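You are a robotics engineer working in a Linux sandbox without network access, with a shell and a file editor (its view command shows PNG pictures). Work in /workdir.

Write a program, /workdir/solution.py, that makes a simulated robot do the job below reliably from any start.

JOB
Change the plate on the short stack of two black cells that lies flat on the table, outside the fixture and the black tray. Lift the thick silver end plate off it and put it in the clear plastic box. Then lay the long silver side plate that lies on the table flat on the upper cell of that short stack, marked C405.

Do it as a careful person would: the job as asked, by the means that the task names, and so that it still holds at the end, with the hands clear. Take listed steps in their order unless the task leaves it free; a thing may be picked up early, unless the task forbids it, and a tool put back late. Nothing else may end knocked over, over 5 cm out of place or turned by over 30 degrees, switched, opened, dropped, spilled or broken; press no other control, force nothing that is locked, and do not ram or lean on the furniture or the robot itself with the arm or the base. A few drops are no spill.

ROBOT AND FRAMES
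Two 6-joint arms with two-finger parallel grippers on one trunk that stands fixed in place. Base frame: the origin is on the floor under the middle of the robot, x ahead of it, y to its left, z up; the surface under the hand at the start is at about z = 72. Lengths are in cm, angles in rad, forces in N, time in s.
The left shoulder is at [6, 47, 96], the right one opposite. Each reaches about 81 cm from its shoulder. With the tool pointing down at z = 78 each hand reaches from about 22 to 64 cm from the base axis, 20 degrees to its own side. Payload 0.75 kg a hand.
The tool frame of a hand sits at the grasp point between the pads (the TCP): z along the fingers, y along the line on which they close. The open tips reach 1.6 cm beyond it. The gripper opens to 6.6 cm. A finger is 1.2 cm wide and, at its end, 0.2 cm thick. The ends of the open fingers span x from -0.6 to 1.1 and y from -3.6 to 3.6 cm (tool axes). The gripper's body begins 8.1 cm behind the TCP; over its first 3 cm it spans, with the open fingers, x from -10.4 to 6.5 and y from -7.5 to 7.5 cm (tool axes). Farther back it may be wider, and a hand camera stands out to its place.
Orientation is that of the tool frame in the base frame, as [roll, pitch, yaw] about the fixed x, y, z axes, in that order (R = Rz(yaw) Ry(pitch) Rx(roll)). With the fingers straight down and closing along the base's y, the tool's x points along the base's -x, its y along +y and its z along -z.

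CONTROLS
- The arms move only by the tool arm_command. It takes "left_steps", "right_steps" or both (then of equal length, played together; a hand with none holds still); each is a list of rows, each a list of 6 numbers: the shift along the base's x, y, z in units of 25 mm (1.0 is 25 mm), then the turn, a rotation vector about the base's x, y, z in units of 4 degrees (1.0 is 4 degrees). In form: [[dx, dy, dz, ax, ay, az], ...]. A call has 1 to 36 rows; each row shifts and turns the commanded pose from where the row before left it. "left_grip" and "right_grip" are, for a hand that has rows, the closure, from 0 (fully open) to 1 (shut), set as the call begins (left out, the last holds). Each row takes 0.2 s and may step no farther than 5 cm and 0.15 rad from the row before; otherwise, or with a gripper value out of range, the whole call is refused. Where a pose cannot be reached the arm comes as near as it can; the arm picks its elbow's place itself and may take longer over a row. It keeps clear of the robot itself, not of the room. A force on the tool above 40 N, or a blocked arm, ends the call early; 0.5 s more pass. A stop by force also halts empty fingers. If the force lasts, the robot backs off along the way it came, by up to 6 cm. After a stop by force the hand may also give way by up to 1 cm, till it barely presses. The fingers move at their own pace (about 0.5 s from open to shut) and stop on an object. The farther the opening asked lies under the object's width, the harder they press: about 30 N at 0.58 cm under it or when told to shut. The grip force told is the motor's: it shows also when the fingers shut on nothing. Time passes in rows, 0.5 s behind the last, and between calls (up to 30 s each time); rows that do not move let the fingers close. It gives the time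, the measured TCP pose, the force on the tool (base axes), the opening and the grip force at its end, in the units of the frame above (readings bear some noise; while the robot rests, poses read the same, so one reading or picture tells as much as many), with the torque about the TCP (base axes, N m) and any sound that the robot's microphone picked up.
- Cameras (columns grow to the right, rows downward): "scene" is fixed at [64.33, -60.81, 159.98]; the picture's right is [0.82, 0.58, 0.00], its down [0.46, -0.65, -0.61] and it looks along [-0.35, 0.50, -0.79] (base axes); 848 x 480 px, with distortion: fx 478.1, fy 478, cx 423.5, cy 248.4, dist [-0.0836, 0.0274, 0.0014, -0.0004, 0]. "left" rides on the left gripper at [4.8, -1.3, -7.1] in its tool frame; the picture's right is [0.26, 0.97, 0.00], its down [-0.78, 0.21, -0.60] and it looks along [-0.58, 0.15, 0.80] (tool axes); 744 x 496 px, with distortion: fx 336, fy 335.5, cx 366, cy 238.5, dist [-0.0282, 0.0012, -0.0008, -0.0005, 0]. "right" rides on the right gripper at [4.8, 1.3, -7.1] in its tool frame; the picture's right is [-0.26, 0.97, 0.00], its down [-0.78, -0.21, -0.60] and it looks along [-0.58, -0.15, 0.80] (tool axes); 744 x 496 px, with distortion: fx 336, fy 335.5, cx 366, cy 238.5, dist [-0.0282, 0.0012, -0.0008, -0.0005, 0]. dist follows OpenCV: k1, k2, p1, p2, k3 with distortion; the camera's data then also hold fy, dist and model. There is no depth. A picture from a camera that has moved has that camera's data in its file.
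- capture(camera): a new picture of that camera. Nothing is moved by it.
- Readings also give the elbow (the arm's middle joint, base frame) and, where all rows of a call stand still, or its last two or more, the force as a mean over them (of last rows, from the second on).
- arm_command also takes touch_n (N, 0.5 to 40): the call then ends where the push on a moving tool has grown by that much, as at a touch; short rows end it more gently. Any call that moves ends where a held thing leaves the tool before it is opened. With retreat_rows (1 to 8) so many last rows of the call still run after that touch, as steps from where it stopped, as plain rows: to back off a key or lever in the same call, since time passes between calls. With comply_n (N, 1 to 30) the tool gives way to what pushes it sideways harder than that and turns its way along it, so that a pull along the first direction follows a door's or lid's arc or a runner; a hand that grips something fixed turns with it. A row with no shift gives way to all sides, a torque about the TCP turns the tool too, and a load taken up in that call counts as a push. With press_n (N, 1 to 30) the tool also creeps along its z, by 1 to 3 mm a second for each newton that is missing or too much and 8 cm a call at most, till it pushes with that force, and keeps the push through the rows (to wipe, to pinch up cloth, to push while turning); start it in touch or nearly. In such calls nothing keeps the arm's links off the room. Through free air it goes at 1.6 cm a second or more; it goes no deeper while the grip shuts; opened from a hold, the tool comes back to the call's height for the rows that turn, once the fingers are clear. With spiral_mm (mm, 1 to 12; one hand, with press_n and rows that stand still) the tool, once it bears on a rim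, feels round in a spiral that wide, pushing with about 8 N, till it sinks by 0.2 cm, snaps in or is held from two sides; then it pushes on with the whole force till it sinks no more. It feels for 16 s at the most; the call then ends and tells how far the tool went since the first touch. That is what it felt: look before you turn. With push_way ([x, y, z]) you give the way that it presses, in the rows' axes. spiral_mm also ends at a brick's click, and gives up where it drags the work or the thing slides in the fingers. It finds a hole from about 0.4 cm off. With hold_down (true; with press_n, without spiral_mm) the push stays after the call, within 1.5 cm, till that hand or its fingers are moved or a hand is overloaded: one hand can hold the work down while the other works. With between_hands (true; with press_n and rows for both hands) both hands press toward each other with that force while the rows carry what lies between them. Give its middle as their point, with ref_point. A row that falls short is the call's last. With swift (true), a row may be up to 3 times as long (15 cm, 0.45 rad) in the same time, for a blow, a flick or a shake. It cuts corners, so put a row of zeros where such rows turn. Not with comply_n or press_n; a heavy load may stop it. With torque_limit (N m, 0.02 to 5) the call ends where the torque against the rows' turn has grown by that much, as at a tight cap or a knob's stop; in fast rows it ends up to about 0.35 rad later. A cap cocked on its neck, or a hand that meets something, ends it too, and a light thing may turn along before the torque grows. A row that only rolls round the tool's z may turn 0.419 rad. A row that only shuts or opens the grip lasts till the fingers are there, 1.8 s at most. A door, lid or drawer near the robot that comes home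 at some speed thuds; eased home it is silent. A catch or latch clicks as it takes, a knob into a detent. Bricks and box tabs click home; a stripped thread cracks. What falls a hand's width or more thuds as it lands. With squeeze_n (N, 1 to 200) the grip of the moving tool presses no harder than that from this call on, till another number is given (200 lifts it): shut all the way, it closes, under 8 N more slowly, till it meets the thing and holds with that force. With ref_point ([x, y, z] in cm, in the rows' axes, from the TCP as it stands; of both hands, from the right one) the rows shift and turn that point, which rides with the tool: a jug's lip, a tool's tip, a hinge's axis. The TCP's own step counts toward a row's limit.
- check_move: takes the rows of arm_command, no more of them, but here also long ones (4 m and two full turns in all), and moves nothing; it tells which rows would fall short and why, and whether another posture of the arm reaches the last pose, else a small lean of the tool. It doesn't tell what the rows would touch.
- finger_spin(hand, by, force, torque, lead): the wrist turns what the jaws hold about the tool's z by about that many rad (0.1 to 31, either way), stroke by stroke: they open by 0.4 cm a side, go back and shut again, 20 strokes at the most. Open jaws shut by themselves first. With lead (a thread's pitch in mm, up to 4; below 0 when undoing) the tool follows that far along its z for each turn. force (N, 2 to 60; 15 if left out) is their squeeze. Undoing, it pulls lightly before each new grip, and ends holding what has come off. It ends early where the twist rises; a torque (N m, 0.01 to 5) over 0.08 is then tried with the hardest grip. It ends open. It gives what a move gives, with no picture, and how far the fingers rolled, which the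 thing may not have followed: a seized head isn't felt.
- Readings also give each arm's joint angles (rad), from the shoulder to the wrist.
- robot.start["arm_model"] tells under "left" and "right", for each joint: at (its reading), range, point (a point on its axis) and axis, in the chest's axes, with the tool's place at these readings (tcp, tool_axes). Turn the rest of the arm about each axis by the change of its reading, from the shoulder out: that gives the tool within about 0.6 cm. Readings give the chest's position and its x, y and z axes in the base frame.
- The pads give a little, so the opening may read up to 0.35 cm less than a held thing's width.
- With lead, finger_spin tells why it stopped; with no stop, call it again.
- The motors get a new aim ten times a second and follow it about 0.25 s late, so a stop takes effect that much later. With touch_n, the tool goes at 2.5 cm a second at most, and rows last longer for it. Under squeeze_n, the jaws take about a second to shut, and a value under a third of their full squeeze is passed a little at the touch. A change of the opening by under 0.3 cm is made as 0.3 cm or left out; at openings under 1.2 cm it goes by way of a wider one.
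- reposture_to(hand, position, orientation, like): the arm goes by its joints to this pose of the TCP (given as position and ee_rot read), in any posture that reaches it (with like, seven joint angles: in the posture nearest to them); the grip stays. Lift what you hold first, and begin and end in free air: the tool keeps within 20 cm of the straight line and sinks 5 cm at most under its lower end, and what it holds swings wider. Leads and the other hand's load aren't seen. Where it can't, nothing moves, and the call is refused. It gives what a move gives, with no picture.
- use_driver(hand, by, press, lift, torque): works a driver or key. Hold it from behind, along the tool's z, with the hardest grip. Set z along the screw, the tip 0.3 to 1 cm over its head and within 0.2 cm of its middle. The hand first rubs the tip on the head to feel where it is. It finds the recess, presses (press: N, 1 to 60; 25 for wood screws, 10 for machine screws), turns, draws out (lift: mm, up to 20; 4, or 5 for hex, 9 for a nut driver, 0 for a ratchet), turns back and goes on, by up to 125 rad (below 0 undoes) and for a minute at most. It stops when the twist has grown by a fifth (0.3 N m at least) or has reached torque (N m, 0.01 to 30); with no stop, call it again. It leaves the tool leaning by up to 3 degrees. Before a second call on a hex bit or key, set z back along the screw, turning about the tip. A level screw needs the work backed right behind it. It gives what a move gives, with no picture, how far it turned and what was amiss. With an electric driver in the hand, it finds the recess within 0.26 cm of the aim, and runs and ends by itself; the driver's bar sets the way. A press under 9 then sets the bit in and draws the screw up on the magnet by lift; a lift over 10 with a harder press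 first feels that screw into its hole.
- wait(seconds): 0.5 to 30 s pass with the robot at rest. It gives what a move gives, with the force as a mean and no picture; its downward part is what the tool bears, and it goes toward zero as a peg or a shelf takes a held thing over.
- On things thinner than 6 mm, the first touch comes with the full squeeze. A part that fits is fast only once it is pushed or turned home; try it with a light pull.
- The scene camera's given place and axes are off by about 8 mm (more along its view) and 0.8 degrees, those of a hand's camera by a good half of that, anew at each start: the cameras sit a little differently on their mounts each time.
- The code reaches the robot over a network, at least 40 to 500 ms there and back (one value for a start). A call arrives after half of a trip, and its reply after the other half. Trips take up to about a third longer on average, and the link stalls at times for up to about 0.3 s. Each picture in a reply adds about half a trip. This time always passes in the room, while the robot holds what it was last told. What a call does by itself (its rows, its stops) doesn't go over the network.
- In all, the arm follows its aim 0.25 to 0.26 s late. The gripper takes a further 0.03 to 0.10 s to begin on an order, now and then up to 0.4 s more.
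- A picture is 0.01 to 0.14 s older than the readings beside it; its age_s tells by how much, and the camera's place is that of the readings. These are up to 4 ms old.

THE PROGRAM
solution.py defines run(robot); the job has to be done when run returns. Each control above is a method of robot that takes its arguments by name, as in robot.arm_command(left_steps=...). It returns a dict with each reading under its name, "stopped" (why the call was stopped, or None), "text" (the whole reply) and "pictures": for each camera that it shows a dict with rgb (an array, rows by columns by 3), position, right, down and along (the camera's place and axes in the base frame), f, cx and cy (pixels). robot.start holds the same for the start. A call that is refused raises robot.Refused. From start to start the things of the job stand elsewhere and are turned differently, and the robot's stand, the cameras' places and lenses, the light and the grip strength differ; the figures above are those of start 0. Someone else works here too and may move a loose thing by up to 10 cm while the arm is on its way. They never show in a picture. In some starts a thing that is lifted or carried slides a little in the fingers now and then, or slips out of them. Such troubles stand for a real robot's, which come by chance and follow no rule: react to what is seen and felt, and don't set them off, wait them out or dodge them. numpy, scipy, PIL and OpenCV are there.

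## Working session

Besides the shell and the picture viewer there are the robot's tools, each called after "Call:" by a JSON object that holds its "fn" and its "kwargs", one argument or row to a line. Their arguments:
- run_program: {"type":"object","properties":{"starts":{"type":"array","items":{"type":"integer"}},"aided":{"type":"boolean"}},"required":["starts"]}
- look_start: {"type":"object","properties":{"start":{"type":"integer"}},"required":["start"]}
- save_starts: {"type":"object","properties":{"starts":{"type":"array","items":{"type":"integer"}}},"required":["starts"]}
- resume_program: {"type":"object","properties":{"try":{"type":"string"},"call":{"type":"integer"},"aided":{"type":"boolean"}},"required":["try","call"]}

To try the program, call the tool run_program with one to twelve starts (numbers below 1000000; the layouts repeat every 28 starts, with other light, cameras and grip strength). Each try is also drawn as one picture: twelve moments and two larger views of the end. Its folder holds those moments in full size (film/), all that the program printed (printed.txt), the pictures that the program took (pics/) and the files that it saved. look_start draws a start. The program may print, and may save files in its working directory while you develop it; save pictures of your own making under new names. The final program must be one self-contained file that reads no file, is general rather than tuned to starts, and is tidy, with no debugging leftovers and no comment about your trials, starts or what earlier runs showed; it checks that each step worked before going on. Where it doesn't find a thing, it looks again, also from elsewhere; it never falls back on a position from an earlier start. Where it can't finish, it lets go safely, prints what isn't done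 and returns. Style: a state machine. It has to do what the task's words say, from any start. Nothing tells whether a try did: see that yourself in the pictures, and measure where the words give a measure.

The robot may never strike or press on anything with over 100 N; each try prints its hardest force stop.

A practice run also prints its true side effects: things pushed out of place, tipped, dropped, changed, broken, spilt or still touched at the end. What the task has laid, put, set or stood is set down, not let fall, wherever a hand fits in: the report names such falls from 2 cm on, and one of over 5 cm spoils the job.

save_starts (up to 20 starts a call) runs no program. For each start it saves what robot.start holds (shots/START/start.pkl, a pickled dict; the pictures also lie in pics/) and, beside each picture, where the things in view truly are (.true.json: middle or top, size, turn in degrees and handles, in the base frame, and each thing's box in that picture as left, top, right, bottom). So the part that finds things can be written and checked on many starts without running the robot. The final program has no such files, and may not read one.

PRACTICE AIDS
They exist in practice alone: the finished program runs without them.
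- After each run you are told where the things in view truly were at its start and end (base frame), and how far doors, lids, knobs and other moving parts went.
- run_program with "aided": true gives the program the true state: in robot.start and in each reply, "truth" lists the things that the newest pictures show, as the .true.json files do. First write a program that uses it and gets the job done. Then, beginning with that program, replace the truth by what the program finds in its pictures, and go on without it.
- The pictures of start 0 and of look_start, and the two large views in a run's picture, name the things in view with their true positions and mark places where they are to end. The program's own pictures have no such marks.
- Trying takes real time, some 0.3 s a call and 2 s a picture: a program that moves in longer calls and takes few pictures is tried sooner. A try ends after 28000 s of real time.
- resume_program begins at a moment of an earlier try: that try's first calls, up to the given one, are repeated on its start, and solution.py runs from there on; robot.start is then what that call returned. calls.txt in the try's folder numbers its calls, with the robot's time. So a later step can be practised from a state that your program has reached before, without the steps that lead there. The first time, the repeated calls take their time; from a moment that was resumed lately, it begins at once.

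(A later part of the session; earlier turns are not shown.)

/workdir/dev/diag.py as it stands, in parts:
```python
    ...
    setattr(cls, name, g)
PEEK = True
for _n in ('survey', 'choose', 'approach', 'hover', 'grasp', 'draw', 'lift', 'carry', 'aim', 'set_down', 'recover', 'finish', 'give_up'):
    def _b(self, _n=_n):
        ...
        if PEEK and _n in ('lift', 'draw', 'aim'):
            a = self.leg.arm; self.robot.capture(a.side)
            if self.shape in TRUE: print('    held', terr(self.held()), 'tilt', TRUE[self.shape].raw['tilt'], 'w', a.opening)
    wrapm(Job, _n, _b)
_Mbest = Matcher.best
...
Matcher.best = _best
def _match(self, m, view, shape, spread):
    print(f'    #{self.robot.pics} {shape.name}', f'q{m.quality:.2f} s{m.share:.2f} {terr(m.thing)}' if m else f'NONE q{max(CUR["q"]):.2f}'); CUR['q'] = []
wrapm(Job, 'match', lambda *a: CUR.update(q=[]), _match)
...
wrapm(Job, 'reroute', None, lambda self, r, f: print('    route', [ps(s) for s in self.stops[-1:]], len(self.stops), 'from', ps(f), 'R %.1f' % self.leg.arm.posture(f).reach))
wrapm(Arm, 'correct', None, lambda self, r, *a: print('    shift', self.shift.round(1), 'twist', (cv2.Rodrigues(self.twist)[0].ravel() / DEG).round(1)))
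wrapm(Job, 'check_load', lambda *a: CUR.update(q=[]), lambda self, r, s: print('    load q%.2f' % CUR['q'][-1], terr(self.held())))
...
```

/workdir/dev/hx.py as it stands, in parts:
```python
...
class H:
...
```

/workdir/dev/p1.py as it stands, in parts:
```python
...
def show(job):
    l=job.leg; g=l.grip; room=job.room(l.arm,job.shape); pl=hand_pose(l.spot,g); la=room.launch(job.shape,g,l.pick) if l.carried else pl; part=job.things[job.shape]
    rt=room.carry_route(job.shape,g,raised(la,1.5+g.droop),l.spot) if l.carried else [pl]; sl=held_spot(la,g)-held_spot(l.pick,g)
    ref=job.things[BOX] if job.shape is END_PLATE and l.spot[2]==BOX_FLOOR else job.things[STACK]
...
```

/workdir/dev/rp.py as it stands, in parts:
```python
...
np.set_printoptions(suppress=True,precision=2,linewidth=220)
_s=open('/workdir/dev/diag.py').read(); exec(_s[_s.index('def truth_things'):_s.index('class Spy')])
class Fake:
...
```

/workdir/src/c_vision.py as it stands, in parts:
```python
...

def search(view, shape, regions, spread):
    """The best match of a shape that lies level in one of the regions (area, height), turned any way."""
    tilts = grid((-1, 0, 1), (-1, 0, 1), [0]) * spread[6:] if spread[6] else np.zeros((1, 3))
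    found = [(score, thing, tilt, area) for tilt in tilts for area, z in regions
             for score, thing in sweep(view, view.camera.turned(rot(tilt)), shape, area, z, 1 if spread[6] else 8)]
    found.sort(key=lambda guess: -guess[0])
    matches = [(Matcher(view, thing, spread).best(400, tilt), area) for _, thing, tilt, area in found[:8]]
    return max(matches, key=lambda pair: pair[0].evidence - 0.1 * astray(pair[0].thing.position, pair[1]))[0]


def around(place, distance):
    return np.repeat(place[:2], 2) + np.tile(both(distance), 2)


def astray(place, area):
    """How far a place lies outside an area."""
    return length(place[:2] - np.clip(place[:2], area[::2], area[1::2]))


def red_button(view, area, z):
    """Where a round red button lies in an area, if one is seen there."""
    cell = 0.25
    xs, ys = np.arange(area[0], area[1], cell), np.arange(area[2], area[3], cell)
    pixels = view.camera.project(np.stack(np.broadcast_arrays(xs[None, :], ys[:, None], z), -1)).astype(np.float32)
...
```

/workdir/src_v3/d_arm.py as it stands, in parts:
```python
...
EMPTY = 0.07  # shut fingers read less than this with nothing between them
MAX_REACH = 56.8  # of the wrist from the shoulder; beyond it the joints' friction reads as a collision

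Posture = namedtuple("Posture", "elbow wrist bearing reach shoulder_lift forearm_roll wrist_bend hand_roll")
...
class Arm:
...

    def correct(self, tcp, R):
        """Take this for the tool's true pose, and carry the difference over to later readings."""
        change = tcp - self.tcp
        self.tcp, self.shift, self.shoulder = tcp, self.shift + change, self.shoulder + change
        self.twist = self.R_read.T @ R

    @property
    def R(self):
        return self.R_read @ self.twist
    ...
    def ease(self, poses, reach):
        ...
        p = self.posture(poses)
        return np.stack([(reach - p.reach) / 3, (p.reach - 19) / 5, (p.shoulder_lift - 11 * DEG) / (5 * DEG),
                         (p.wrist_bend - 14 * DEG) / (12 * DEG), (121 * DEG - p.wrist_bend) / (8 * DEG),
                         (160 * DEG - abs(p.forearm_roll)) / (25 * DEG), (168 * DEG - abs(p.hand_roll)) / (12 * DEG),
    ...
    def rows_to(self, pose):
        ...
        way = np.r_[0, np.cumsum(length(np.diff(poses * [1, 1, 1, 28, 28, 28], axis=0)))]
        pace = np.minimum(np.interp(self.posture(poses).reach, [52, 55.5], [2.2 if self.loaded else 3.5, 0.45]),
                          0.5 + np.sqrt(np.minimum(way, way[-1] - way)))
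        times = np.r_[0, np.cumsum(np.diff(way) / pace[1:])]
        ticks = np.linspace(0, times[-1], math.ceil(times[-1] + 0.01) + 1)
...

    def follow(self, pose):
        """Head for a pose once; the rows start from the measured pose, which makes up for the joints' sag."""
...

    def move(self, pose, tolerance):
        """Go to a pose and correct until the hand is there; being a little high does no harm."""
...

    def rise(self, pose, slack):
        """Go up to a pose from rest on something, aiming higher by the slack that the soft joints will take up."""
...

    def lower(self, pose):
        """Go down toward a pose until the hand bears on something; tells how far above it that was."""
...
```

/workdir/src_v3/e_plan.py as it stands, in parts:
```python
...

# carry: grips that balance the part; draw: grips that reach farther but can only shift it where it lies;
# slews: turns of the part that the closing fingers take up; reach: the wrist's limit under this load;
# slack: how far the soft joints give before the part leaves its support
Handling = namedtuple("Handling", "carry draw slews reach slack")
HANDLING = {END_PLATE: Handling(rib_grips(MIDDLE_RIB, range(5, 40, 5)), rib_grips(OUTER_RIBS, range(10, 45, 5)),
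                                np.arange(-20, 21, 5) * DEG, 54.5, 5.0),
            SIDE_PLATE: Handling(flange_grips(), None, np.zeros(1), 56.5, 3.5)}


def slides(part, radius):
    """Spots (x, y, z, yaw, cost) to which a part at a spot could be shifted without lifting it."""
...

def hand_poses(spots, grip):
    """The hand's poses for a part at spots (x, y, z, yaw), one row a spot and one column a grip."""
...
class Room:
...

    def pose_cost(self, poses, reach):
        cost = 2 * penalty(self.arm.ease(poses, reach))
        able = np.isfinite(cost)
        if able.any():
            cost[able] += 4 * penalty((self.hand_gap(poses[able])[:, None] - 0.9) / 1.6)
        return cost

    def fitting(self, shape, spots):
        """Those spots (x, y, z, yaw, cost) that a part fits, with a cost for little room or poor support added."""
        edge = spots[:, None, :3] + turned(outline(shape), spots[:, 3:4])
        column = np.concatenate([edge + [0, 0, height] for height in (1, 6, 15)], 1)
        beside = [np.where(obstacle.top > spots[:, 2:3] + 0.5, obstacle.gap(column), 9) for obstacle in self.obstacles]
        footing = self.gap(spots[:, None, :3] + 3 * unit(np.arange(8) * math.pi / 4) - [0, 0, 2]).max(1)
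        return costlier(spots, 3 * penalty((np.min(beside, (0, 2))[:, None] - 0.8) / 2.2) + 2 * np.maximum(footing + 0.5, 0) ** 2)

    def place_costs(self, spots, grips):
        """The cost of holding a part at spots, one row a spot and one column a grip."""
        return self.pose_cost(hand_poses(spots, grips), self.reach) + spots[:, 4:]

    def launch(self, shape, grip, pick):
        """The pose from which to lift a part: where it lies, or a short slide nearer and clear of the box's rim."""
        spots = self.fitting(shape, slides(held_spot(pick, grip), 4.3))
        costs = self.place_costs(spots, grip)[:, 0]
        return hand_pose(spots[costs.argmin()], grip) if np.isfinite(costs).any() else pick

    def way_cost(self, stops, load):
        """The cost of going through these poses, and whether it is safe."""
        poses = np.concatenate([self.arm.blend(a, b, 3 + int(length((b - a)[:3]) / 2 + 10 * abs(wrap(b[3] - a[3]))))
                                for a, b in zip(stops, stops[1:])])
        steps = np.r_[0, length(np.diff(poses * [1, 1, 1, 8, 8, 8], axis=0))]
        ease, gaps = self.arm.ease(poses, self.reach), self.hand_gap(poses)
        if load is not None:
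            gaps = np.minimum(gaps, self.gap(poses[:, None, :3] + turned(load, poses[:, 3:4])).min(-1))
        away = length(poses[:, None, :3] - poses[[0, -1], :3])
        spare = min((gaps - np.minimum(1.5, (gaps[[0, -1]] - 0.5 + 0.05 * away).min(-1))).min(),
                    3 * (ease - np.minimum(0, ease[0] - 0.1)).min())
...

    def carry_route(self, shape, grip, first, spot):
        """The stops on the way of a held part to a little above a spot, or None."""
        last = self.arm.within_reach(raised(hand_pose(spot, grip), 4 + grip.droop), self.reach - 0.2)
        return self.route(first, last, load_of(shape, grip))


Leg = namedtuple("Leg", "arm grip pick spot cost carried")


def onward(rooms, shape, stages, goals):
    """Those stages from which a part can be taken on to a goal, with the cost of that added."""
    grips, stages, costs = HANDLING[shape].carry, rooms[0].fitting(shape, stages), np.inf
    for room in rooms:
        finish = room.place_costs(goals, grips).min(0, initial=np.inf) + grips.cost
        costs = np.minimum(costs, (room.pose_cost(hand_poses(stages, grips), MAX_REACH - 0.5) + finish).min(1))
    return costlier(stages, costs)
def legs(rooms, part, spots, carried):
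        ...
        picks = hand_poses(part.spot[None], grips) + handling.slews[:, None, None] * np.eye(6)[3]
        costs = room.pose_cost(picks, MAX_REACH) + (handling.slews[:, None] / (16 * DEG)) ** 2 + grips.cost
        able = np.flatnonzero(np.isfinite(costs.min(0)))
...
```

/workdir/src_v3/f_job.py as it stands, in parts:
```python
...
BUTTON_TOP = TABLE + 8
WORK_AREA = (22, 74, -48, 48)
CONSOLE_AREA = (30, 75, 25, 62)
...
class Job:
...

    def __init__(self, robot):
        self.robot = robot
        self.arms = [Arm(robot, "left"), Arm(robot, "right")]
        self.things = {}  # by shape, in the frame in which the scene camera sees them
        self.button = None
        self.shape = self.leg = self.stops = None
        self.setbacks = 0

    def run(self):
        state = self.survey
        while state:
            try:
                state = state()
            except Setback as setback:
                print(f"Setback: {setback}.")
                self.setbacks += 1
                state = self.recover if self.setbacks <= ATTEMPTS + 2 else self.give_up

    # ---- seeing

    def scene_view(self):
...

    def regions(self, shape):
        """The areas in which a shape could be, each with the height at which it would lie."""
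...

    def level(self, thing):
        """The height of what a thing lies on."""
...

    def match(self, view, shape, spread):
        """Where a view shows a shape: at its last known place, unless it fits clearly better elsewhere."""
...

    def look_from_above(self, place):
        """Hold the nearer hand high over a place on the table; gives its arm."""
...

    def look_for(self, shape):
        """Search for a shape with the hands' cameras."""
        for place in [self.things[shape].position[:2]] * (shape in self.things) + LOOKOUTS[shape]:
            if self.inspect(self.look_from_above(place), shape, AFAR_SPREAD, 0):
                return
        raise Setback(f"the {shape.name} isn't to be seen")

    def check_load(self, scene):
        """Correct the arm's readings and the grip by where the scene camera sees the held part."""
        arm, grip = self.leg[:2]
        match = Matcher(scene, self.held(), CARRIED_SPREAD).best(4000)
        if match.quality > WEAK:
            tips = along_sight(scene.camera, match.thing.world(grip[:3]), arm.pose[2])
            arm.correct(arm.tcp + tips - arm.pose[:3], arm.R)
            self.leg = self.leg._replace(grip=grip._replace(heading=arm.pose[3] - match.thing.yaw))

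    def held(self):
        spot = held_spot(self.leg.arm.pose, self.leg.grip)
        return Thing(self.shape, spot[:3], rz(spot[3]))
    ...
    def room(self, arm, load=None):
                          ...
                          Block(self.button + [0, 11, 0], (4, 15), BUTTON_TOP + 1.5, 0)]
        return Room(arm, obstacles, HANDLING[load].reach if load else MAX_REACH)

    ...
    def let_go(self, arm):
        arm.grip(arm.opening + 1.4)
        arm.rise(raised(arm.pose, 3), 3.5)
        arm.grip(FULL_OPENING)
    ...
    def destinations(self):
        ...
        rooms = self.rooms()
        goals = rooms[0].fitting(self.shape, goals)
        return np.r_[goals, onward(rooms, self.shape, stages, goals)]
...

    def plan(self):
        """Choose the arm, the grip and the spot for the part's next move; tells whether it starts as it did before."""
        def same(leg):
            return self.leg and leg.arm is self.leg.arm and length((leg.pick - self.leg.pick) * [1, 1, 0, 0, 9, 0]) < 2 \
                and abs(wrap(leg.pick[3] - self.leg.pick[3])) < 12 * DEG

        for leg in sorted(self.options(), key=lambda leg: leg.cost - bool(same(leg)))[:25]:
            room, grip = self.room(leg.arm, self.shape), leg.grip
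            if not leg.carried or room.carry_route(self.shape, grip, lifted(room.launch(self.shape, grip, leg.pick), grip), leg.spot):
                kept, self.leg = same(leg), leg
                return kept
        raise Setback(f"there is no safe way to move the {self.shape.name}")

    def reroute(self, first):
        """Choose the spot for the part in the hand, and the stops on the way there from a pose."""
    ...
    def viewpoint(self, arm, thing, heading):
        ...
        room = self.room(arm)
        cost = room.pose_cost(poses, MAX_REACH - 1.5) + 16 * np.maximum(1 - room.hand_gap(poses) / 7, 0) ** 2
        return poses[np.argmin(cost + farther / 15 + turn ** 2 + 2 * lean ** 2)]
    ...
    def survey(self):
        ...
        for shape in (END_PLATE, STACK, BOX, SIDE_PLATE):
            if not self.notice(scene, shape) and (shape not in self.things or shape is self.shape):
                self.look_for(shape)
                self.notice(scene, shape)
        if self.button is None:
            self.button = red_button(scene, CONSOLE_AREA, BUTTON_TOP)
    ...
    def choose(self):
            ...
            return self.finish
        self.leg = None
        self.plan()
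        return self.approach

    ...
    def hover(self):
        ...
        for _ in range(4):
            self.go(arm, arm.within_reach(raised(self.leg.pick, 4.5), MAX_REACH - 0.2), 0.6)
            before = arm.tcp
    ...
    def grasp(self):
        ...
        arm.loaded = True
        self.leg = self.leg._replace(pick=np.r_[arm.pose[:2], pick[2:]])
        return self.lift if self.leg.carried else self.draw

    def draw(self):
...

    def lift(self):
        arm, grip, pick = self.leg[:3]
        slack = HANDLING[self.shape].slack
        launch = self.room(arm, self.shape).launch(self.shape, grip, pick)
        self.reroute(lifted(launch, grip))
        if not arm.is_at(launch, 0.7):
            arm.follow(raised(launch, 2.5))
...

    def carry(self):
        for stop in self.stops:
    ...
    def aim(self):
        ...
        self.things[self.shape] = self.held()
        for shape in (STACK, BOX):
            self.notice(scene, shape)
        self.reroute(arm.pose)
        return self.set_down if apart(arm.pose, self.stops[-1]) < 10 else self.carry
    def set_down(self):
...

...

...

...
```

```bash
cd /workdir && python3 - <<'EOF'
def sub(p, pairs):
    s=open(p).read()
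    for a,b in pairs:
        assert s.count(a)==1,(p,a,s.count(a))
        s=s.replace(a,b)
    open(p,'w').write(s)
def between(p,a,b,new):
    s=open(p).read(); i=s.index(a); j=s.index(b,i); open(p,'w').write(s[:i]+new+s[j:])
d='/workdir/src/d_arm.py'
sub(d,[("MAX_REACH = 56.8  # of the wrist from the shoulder; beyond it the joints' friction reads as a collision\n",
"FREE_REACH = 56.8  # of the wrist from the shoulder; beyond it the joints' friction may read as a collision\nOVERSTRETCH = 2.0  # how far beyond a limit of reach an arm may go where nothing else will do\n"),
("""        return np.stack([(reach - p.reach) / 3, (p.reach - 19) / 5, (p.shoulder_lift - 11 * DEG) / (5 * DEG),
""","""        return np.stack([(reach + OVERSTRETCH - p.reach) / 5, (p.reach - 19) / 5,
                         (p.shoulder_lift - 11 * DEG) / (5 * DEG),
"""),
("""        pace = np.minimum(np.interp(self.posture(poses).reach, [52, 55.5], [2.2 if self.loaded else 3.5, 0.45]),
                          0.5 + np.sqrt(np.minimum(way, way[-1] - way)))
""","""        pace = np.interp(self.posture(poses).reach, *(([48, 53.5], [2.6, 0.5]) if self.loaded else ([51, 55.5], [3.5, 0.5])))
        pace = np.minimum(pace, 0.5 + np.sqrt(np.minimum(way, way[-1] - way)))
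"""),
('''    def correct(self, tcp, R):
        """Take this for the tool's true pose, and carry the difference over to later readings."""
        change = tcp - self.tcp
        self.tcp, self.shift, self.shoulder = tcp, self.shift + change, self.shoulder + change
        self.twist = self.R_read.T @ R
''','''    def correct(self, tcp, R):
        """Take this for the tool's true pose and allow for it in later readings; tells whether it is credible."""
        shift, twist = self.shift + tcp - self.tcp, self.R_read.T @ R
        if length(shift[:2]) > 7 or abs(shift[2]) > 2.6 or Rotation.from_matrix(twist).magnitude() > 10 * DEG:
            return False
        self.tcp, self.shoulder, self.shift, self.twist = tcp, self.shoulder + shift - self.shift, shift, twist
        return True
''')])
between(d,"    def follow(self, pose):","    def move(",'''    def take_up(self, slack):
        """Strain the soft joints upward by about as much as they give before the hand rises."""
        self.send(self.rows_to(raised(self.pose, slack)))

    def follow(self, pose, slack=0.0):
        """Head for a pose once, aiming higher by a slack; rows start from the measured pose, which makes up for sag."""
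        for _ in range(4):
            stopped = self.send(self.rows_to(self.within_reach(raised(pose, slack), self.posture(pose).reach)))
            if not stopped:
                return
            slack = 0.0
            if pose[2] > self.pose[2] - 1:  # a stop leaves the joints unstrained
                self.take_up(2.5 if self.loaded else 1.5)
        raise Setback(f"the {self.side} arm was {stopped}")

''')
between(d,"    def rise(self","    def lower(","")

e='/workdir/src/e_plan.py'
between(e,"# carry: grips that balance","def slides(",'''# carry: grips that balance the part; draw: grips that reach farther but can only shift it where it lies;
# slews: turns of the part that the closing fingers take up; reach and lift: the wrist's limits for holding
# and for raising this load; slack: how far the soft joints give before the part leaves its support
Handling = namedtuple("Handling", "carry draw slews reach lift slack")
HANDLING = {END_PLATE: Handling(rib_grips(MIDDLE_RIB, range(5, 40, 5)), rib_grips(OUTER_RIBS, range(10, 45, 5)),
                                np.arange(-20, 21, 5) * DEG, 54.5, 51.0, 5.0),
            SIDE_PLATE: Handling(flange_grips(), None, np.zeros(1), 56.5, 56.5, 3.5)}


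''')
between(e,"def slides(","def hand_poses(",'''def slides(spot, radius):
    """Spots (x, y, z, yaw, cost) to which a part at a spot could be shifted without lifting it."""
    steps = range(-int(radius), int(radius) + 1)
    x, y, turn = grid(steps, steps, range(-50, 51, 10)).T
    cost = (x * x + y * y) / 30 + (turn / 60) ** 2
    return (np.r_[spot, 0] + np.c_[x, y, 0 * x, turn * DEG, cost + 0.4 * (cost > 0)])[np.hypot(x, y) < radius]


''')
between(e,"    def pose_cost(","    def way_cost(",'''    def pose_cost(self, poses, reach):
        ease = self.arm.ease(poses, reach)
        cost = 2 * penalty(ease) + 10 * np.maximum(1 - ease[..., 0], 0) ** 4
        able = np.isfinite(cost)
        if able.any():
            cost[able] += 4 * penalty((self.hand_gap(poses[able])[:, None] - 0.9) / 1.6)
        return cost

    def fitting(self, shape, spots):
        """Those spots (x, y, z, yaw, cost) that a part fits, with a cost for little room added."""
        edge = spots[:, None, :3] + turned(outline(shape), spots[:, 3:4])
        column = np.concatenate([edge + [0, 0, height] for height in (1, 6, 15)], 1)
        beside = [np.where(obstacle.top > spots[:, 2:3] + 0.5, obstacle.gap(column), 9) for obstacle in self.obstacles]
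        return costlier(spots, 3 * penalty((np.min(beside, (0, 2))[:, None] - 0.8) / 2.2))

    def resting(self, shape, spots):
        """Those spots at which a part can be left, with a cost for poor support added."""
        overhang = self.gap(spots[:, None, :3] + 3 * unit(np.arange(8) * math.pi / 4) - [0, 0, 2]).max(1) + 0.5
        return self.fitting(shape, costlier(spots, np.where(overhang < 1.4, 2 * np.maximum(overhang, 0) ** 2, np.inf)))

    def place_costs(self, spots, grips):
        """The cost of holding a part at spots, one row a spot and one column a grip."""
        return self.pose_cost(hand_poses(spots, grips), self.reach) + spots[:, 4:]

    def launch(self, shape, grip, pick):
        """The pose from which to raise a part: over its place, or as much nearer as its weight and the box need."""
        spots = slides(held_spot(pick, grip), 11)
        spots = costlier(spots, self.pose_cost(hand_poses(spots, grip)[:, 0], HANDLING[shape].lift))
        spots = self.fitting(shape, spots[np.argsort(spots[:, 4])[:1500]])
        for pose in hand_poses(spots[np.argsort(spots[:, 4])[:15]], grip)[:, 0]:
            if self.way_cost([lifted(pick, grip), lifted(pose, grip)], load_of(shape, grip))[1]:
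                return lifted(pose, grip)
        return lifted(pick, grip)

''')
sub(e,[("        last = self.arm.within_reach(raised(hand_pose(spot, grip), 4 + grip.droop), self.reach - 0.2)\n        return self.route(first, last, load_of(shape, grip))",
"        return self.route(first, self.over(hand_pose(spot, grip), 4 + grip.droop), load_of(shape, grip))"),
("    def carry_route(",'''    def over(self, pose, height):
        """A pose above another, drawn in if it would overstretch the arm."""
        return self.arm.within_reach(raised(pose, height), max(self.reach - 0.2, self.arm.posture(pose).reach))

    def carry_route('''),
("rooms[0].fitting(shape, stages)","rooms[0].resting(shape, stages)"),("MAX_REACH - 0.5","FREE_REACH - 0.5"),("room.pose_cost(picks, MAX_REACH)","room.pose_cost(picks, FREE_REACH)")])

f='/workdir/src/f_job.py'
between(f,"    def __init__(self, robot):\n        self.robot = robot\n        self.arms","    # ---- seeing",'''    def __init__(self, robot):
        self.robot = robot
        self.arms = [Arm(robot, "left"), Arm(robot, "right")]
        self.things = {}  # by shape, in the frame in which the scene camera sees them
        self.button = None
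        self.shape = self.leg = self.launch = self.stops = None
        self.rounds = 0
        self.failures = []  # the state and the leg of each setback

    def run(self):
        state = self.survey
        while state:
            try:
                state = state()
            except Setback as setback:
                print(f"Setback: {setback}.")
                self.failures.append((state, self.leg))
                state = self.recover if len(self.failures) <= ATTEMPTS + 2 else self.give_up

''')
between(f,"    def regions(self","    def level(",'''    def regions(self, shape, area):
        """The parts of an area in which a shape could be, each with the height at which it would lie."""
        regions = [(overlap(area, WORK_AREA), TABLE)]
        if shape in HANDLING:
            stack = self.things.get(STACK)
            regions.append((overlap(area, around(stack.position, 10) if stack else WORK_AREA), STACK_TOP))
        return [(area, z) for area, z in regions if (area[::2] < area[1::2]).all()]

''')
between(f,"    def match(self","    def look_from_above(",'''    def match(self, view, shape, spread, area=None):
        """Where a view shows a shape: at its last known place, unless it fits clearly better elsewhere."""
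        known, eye = self.things.get(shape), view.camera.position
        others = [thing for other, thing in self.things.items() if other not in (shape, BOX) and not (
            other is STACK and known and length(thing.middle - eye) > length(known.middle - eye) - 3)]
        view = view.without([thing.world(thing.shape.corners) for thing in others], 2)
        matches = [Matcher(view, known, spread).best(3000)] if known else []
        plain = shape is STACK and known and (matches[0].quality > GOOD or matches[0].share < 0.6)
        if not plain:  # the stack has too few edges to be sought anew without need
            matches += search(view, shape, self.regions(shape, around(known.position, 13) if area is None else area), spread)
        match = max(matches, key=lambda m: m.evidence * (1.25 if alike(m.thing, known, 3) else 1), default=None)
        return match if match and match.quality > (WEAK if alike(match.thing, known, 4.5) else GOOD) else None

    def notice(self, scene, shape, area=None):
        """Note where the scene camera sees a shape; tells whether it does."""
        match = self.match(scene, shape, SCENE_SPREAD, area)
        if match:
            position = along_sight(scene.camera, match.thing.position, self.level(match.thing))
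            self.things[shape] = Thing(shape, position, rz(match.thing.yaw))
        return bool(match)

    def inspect(self, arm, shape, spread, drift, area=None):
        """Measure a shape with a hand's camera; tells whether it is seen.

        Up to `drift`, a difference from its known place is put down to the arm's readings, which are corrected.
        """
        match = self.match(self.hand_view(arm), shape, spread, area)
        if not match:
            return False
        seen, thing = match.thing, self.things.get(shape)
        if not alike(seen, thing, drift):
            thing = Thing(shape, np.r_[seen.position[:2], self.level(seen)], rz(seen.yaw))
        turn = rz(wrap(thing.yaw - seen.yaw, math.pi))
        if not arm.correct(thing.position + turn @ (arm.tcp - seen.position), turn @ match.turn @ arm.R):
            return False
        self.things[shape] = thing
        return True

''')
between(f,"    def look_for(self","    def check_load(",'''    def look_for(self, shape):
        """Search for a shape with the hands' cameras."""
        for place in [thing.position[:2] for thing in self.things.values() if thing.shape is shape] + LOOKOUTS[shape]:
            if self.inspect(self.look_from_above(place), shape, AFAR_SPREAD, 0, around(place, 18)):
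                return
        raise Setback(f"the {shape.name} isn't to be seen")

    def find(self, scene, shape):
        """Locate a shape if it is new or has just been handled; otherwise only see whether it has been moved."""
        known, plate = shape in self.things, self.things.get(END_PLATE)
        if known and (self.notice(scene, shape) or shape is not self.shape):
            return
        beneath = shape is STACK and plate.position[2] == STACK_TOP
        if not self.notice(scene, shape, around(plate.position, 3) if beneath else WORK_AREA):
            self.look_for(shape)
            self.notice(scene, shape)

''')
sub(f,[("HANDLING[load].reach if load else MAX_REACH","HANDLING[load].reach if load else FREE_REACH"),
("arm.rise(raised(arm.pose, 3), 3.5)","arm.follow(raised(arm.pose, 3), 3.5)"),
("rooms[0].fitting(self.shape, goals)","rooms[0].resting(self.shape, goals)"),("MAX_REACH - 1.5","FREE_REACH - 1.5"),
("arm.within_reach(raised(self.leg.pick, 4.5), MAX_REACH - 0.2)","self.room(arm).over(self.leg.pick, 4.5)"),
("""            if not self.notice(scene, shape) and (shape not in self.things or shape is self.shape):
                self.look_for(shape)
                self.notice(scene, shape)
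""","            self.find(scene, shape)\n"),
("""        self.leg = None
        self.plan()
""","""        self.leg, self.rounds = None, self.rounds + 1
        if self.rounds > 2 * ATTEMPTS:
            return self.give_up
        self.plan()
"""),
("""        self.leg = self.leg._replace(pick=np.r_[arm.pose[:2], pick[2:]])
        return self.lift if self.leg.carried else self.draw
""","""        if not self.leg.carried:
            return self.draw
        self.launch = self.room(arm, self.shape).launch(self.shape, grip, np.r_[arm.pose[:2], pick[2:]])
        self.reroute(self.launch)
        return self.lift
"""),
("""        for shape in (STACK, BOX):
            self.notice(scene, shape)
""","""        self.notice(scene, BOX if self.shape is END_PLATE else STACK)
"""),
("""        if arm.lower(place) > 1.8:
            arm.rise(raised(arm.pose, 3), HANDLING[self.shape].slack)
""","""        if arm.lower(place) > 1.8 + 0.5 * min(3, sum(state == self.set_down for state, _ in self.failures)):
            arm.follow(raised(arm.pose, 3), HANDLING[self.shape].slack)
"""),
("WORK_AREA = (22, 74, -48, 48)","WORK_AREA = (18, 76, -52, 50)"),
])
between(f,"    def plan(self","    def reroute(",'''    def plan(self):
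        """Choose the arm, the grip and the spot for the part's next move; tells whether it starts as it did before."""
        def cost(leg):
            return leg.cost - same_start(leg, self.leg) + 0.7 * sum(same_start(leg, failed) for _, failed in self.failures)

        for leg in sorted(self.options(), key=cost)[:25]:
            room, grip = self.room(leg.arm, self.shape), leg.grip
            if not leg.carried or room.carry_route(self.shape, grip, room.launch(self.shape, grip, leg.pick), leg.spot):
                kept, self.leg = same_start(leg, self.leg), leg
                return kept
        raise Setback(f"there is no safe way to move the {self.shape.name}")

''')
between(f,"    def lift(self","    def carry(",'''    def lift(self):
        self.leg.arm.take_up(3)
        self.leg.arm.follow(self.launch, HANDLING[self.shape].slack - 3)
        return self.carry

''')
between(f,"    def recover(self","    def finish(",'''    def recover(self):
        """Go on with a part that has left its place; otherwise let go and begin again from a fresh look."""
        state, patient = self.failures[-1][0], len(self.failures) < ATTEMPTS
        for arm in self.arms:
            if arm.loaded and patient and state not in (self.grasp, self.draw):
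                return self.lift if state == self.lift else self.aim
            if arm.loaded:
                arm.lower(np.r_[arm.pose[:2], TABLE, arm.pose[3:]])
            if arm.closure == 1:
                self.things[self.shape] = self.held()
            if arm.closure > 0:
                self.let_go(arm)
        return self.survey if patient else self.give_up

''')
sub(e,[('Leg = namedtuple("Leg", "arm grip pick spot cost carried")\n','''Leg = namedtuple("Leg", "arm grip pick spot cost carried")


def same_start(leg, other):
    """Whether two legs begin with the same hand in about the same pose."""
    return bool(other and leg.arm is other.arm and length((leg.pick - other.pick) * [1, 1, 0, 0, 9, 0]) < 2
                and abs(wrap(leg.pick[3] - other.pick[3])) < 12 * DEG)
''')])
c='/workdir/src/c_vision.py'
between(c,"def search(","def red_button(",'''def search(view, shape, regions, spread):
    """Matches of a shape that lies level in one of the regions (area, height), turned any way."""
    tilts = grid((-1, 0, 1), (-1, 0, 1), [0]) * spread[6:] if spread[6] else np.zeros((1, 3))
    found = [(score, thing, tilt, area) for tilt in tilts for area, z in regions
             for score, thing in sweep(view, view.camera.turned(rot(tilt)), shape, area, z, 1 if spread[6] else 8)]
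    found.sort(key=lambda guess: -guess[0])
    matches = [(Matcher(view, thing, spread).best(400, tilt), area) for _, thing, tilt, area in found[:8]]
    return [match for match, area in matches if within(match.thing.position, area + np.tile(both(0.7), 2))]


def around(place, distance):
    return np.repeat(place[:2], 2) + np.tile(both(distance), 2)


def overlap(area, other):
    return np.where([True, False] * 2, np.maximum(area, other), np.minimum(area, other))


def within(place, area):
    return area[0] <= place[0] <= area[1] and area[2] <= place[1] <= area[3]


''')
sub('/workdir/dev/p1.py',[("la=room.launch(job.shape,g,l.pick) if l.carried else pl","la=room.launch(job.shape,g,l.pick) if l.carried else pl"),("room.carry_route(job.shape,g,raised(la,1.5+g.droop),l.spot)","room.carry_route(job.shape,g,la,l.spot)")])
sub('/workdir/dev/diag.py',[("def _match(self, m, view, shape, spread):","def _match(self, m, view, shape, *a):"),("max(CUR[\"q\"])","max(CUR[\"q\"], default=0)"),("PEEK = True","PEEK = False"),
("""            a = self.leg.arm; self.robot.capture(a.side)
            if self.shape in TRUE: print('    held', terr(self.held()), 'tilt', TRUE[self.shape].raw['tilt'], 'w', a.opening)
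""","            self.robot.capture(self.leg.arm.side)\n"),
("lambda self, r, *a: print('    shift', self.shift.round(1), 'twist', (cv2.Rodrigues(self.twist)[0].ravel() / DEG).round(1))","lambda self, r, *a: print('    shift', self.shift.round(1), 'twist', (cv2.Rodrigues(self.twist)[0].ravel() / DEG).round(1), '' if r else 'REJECTED')")])
EOF
./build.sh; (python3 dev/p1.py end_plate $(seq 0 13) > /tmp/pa.txt & python3 dev/p1.py end_plate $(seq 14 27) > /tmp/pb.txt; wait); cat /tmp/pa.txt /tmp/pb.txt | sed -E 's/ gap\[[^]]*\]//g; s/ +/ /g' | cut -c1-300
```

```text
1365 solution.py
 0 [53. -8.] | r c2.5 g(-0.5,0.0) l30 sw-10 sl(-7,2,-50) h80>0 b[0. 0. 0.4] r[55.7 49.7 28.5] z95 0.8s
 1 [58. -3.] | r c4.9 g(4.7,-5.6) l30 sw-10 sl(-6,-1,-30) h80>50 s[-3.2 -2. 9. ] r[55.2 49.3 49.3] z82 | r c0.6 g(-0.5,0.0) l30 sw0 sl(-7,0,-10) h50>172 b[0. 0. 0.4] r[55.2 50.1 45.2] z95 1.2s
 2 [58. -3.] | l c9.0 g(-8.3,-1.9) l40 sw-10 sl(-5,2,-30) h-10>-40 s[-4.2 2. 9. ] r[55.4 52.5 52.5] z82 | r c2.1 g(-0.6,0.0) l35 sw0 sl(-9,0,-20) h50>-180 b[-2. 0. 0.4] r[55.5 50.2 51.2] z95 0.8s
 3 [58. 2.] | l c7.4 g(-4.5,-5.6) l35 sw5 sl(-4,1,45) h-85>-40 s[-2.2 2. 9. ] r[55.5 50.2 50.2] z82 | l c3.6 g(0.6,0.0) l35 sw0 sl(-4,4,0) h-40>-90 s[-24. 2. 0.] r[54.9 49.4 42.9] z92 | r c0.0 g(-0.2,0.0) l20 sw0 sl(-4,-1,0) h90>0 b[0. 0. 0.4] r[52.8 49.9 41. ] z92 3.0s
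 4 [53. -3.] | l c3.9 g(-8.3,-2.2) l35 sw0 sl(-5,2,-20) h0>-20 s[-3.2 2. 9. ] r[54.6 49.1 49.1] z82 | r c0.6 g(-0.5,0.0) l30 sw-5 sl(-8,1,-20) h65>-180 b[0. 0. 0.4] r[54.8 50. 47.2] z95 0.9s
 5 [58. -3.] | r c5.6 g(-0.9,-5.6) l40 sw-15 sl(-5,-1,-35) h75>40 s[-3.2 -2. 9. ] r[55.2 52.5 52.5] z82 | r c0.4 g(-0.5,0.0) l30 sw0 sl(3,-10,-20) h40>-89 b[0. 0. 0.4] r[55.1 52. 41.6] z95 0.8s
 6 [58. -8.] | r c8.0 g(-6.0,-5.6) l40 sw-15 sl(-4,3,-5) h75>70 s[-4.2 2. 9. ] r[55.3 54.1 54.1] z82 | r c1.4 g(-0.5,0.0) l30 sw-5 sl(-6,1,-20) h65>-180 b[0. 0. 0.4] r[54.6 50.1 49.7] z95 0.8s
 7 [53. -8.] | r c2.5 g(-0.5,0.0) l30 sw-10 sl(-7,2,-50) h80>0 b[0. 0. 0.4] r[55.8 49.7 28.4] z95 0.7s
 8 [53. -8.] | r c2.5 g(-0.5,0.0) l30 sw-10 sl(-7,2,-50) h80>0 b[0. 0. 0.4] r[55.8 49.7 28.5] z95 0.7s
 9 [53. -3.] | l c3.9 g(-8.3,-2.2) l35 sw0 sl(-5,2,-20) h0>-20 s[-3.2 2. 9. ] r[54.6 49.1 49.1] z82 | r c0.6 g(-0.5,0.0) l30 sw-5 sl(-8,1,-20) h65>-180 b[0. 0. 0.4] r[54.8 50. 47.2] z95 0.9s
10 [53. -3.] | l c3.9 g(-8.3,-2.2) l35 sw0 sl(-5,2,-20) h0>-20 s[-3.2 2. 9. ] r[54.6 49.1 49.1] z82 | r c0.6 g(-0.5,0.0) l30 sw-5 sl(-8,1,-20) h65>-180 b[0. 0. 0.4] r[54.7 50. 47.1] z95 0.8s
11 [48. -3.] | r c0.6 g(-0.5,0.0) l30 sw-5 sl(-3,-2,-30) h85>-10 b[0. 0. 0.4] r[55.3 49.5 28.3] z95 1.1s
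12 [53. -3.] | r c2.7 g(4.9,-5.6) l20 sw0 sl(-2,-2,-30) h90>60 s[-0.2 -2. 9. ] r[54.5 50.7 50.7] z82 | r c0.6 g(-0.5,0.0) l30 sw0 sl(-5,-1,-20) h60>0 b[0. 0. 0.4] r[54.1 49.4 25.6] z95 1.3s
13 [58. -8.] | r c8.0 g(-6.0,-5.6) l40 sw-15 sl(-4,3,-5) h75>70 s[-4.2 2. 9. ] r[55.3 54.1 54.1] z82 | r c1.4 g(-0.5,0.0) l30 sw-5 sl(-6,1,-20) h65>-180 b[0. 0. 0.4] r[54.6 50.1 49.7] z95 0.9s
14 [48. -3.] | r c0.9 g(-0.5,0.0) l30 sw-5 sl(-4,-2,-20) h85>1 b[0. 0. 0.4] r[55.3 49.3 25.2] z95 1.6s
15 [53. -3.] | l c3.9 g(-8.3,-2.2) l35 sw0 sl(-5,2,-20) h0>-20 s[-3.2 2. 9. ] r[54.6 49. 49. ] z82 | r c0.6 g(-0.5,0.0) l30 sw-5 sl(-8,1,-20) h65>-180 b[0. 0. 0.4] r[54.8 50. 47.2] z95 0.8s
16 [58. -3.] | l c9.0 g(-8.3,-1.9) l40 sw-10 sl(-5,2,-30) h-10>-40 s[-4.2 2. 9. ] r[55.4 52.4 52.4] z82 | r c2.1 g(-0.6,0.0) l35 sw0 sl(-9,1,0) h50>-180 b[-2. 0. 0.4] r[55.6 50.2 51.2] z95 0.8s
17 [53. -3.] | r c4.0 g(-0.6,-5.6) l35 sw0 sl(-3,-1,-20) h90>70 s[-1.2 -1. 9. ] r[54.5 50.7 50.7] z82 | r c1.6 g(-0.5,0.0) l30 sw0 sl(-6,0,-30) h70>-176 b[0. 0. 0.4] r[54.7 49.6 47.6] z95 1.2s
18 [53. -3.] | l c3.9 g(-8.3,-2.2) l35 sw0 sl(-5,2,-20) h0>-20 s[-3.2 2. 9. ] r[54.6 49.1 49.1] z82 | r c0.6 g(-0.5,0.0) l30 sw-5 sl(-8,1,-20) h65>-180 b[0. 0. 0.4] r[54.8 50. 47.2] z95 0.8s
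19 [58. 2.] | l c7.4 g(-4.5,-5.6) l35 sw5 sl(-4,1,45) h-85>-40 s[-2.2 2. 9. ] r[55.5 50.2 50.2] z82 | l c3.6 g(0.6,0.0) l35 sw0 sl(-4,4,0) h-40>-90 s[-24. 2. 0.] r[54.9 49.4 42.9] z92 | r c0.0 g(-0.2,0.0) l20 sw0 sl(-4,-1,0) h90>0 b[0. 0. 0.4] r[52.8 49.9 41. ] z92 3.1s
20 [53. -3.] | l c3.8 g(-8.3,-2.2) l35 sw0 sl(-5,2,-20) h0>-20 s[-3.2 2. 9. ] r[54.6 49.1 49.1] z82 | r c0.6 g(-0.5,0.0) l30 sw-5 sl(-7,0,-20) h65>179 b[0. 0. 0.4] r[54.7 49.8 51.6] z95 1.0s
21 [53. -8.] | r c2.5 g(-0.5,0.0) l30 sw-10 sl(-7,2,-50) h80>0 b[0. 0. 0.4] r[55.7 49.6 28.5] z95 0.6s
22 [58. -8.] | r c4.4 g(-0.6,-5.6) l35 sw-5 sl(-4,-1,-25) h85>60 s[-2.2 -1. 9. ] r[55. 50.5 50.5] z82 | r c1.5 g(-0.5,0.0) l30 sw0 sl(-5,0,-20) h60>176 b[0. 0. 0.4] r[54.2 49.6 47.8] z95 1.2s
23 [53. -8.] | r c1.8 g(-0.5,0.0) l30 sw-10 sl(-3,-3,-30) h80>-3 b[ 1. -0.1 0.4] r[55.8 49.3 24.2] z95 0.9s
24 [58. -3.] | l c8.4 g(-8.3,-1.9) l40 sw-10 sl(-5,1,-20) h-10>-30 s[-4.2 1. 9. ] r[55.4 51.9 51.9] z82 | r c3.6 g(-0.6,0.0) l35 sw-5 sl(-6,-2,-20) h55>105 s[-24. 3. 0.] r[55.1 49.5 48. ] z87 | r c0.0 g(-0.0,0.0) l10 sw0 sl(-2,-3,-10) h105>9 b[0. 0. 0.4] r[52.8 48.9 39.3] z95 4.0s
25 [58. 2.] | l c7.0 g(-8.3,-2.2) l35 sw0 sl(-6,2,20) h0>20 s[-4.2 2. 9. ] r[54.4 51.3 51.3] z82 | l c3.5 g(0.6,0.0) l35 sw5 sl(-3,3,10) h-65>0 s[-24. -2. 0.] r[54.4 49.7 50.3] z87 | r c0.0 g(0.0,0.0) l10 sw0 sl(-2,-3,10) h0>175 b[0. 0. 0.4] r[53.4 49.3 47.7] z95 2.0s
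26 [53. -8.] | r c2.5 g(-0.5,0.0) l30 sw-10 sl(-7,2,-50) h80>0 b[0. 0. 0.4] r[55.7 49.7 28.5] z95 0.6s
27 [48. -3.] | r c1.1 g(-0.5,0.0) l30 sw-5 sl(-5,-1,-10) h85>4 b[0. 0. 0.4] r[55.3 50. 26.4] z95 0.9s
```

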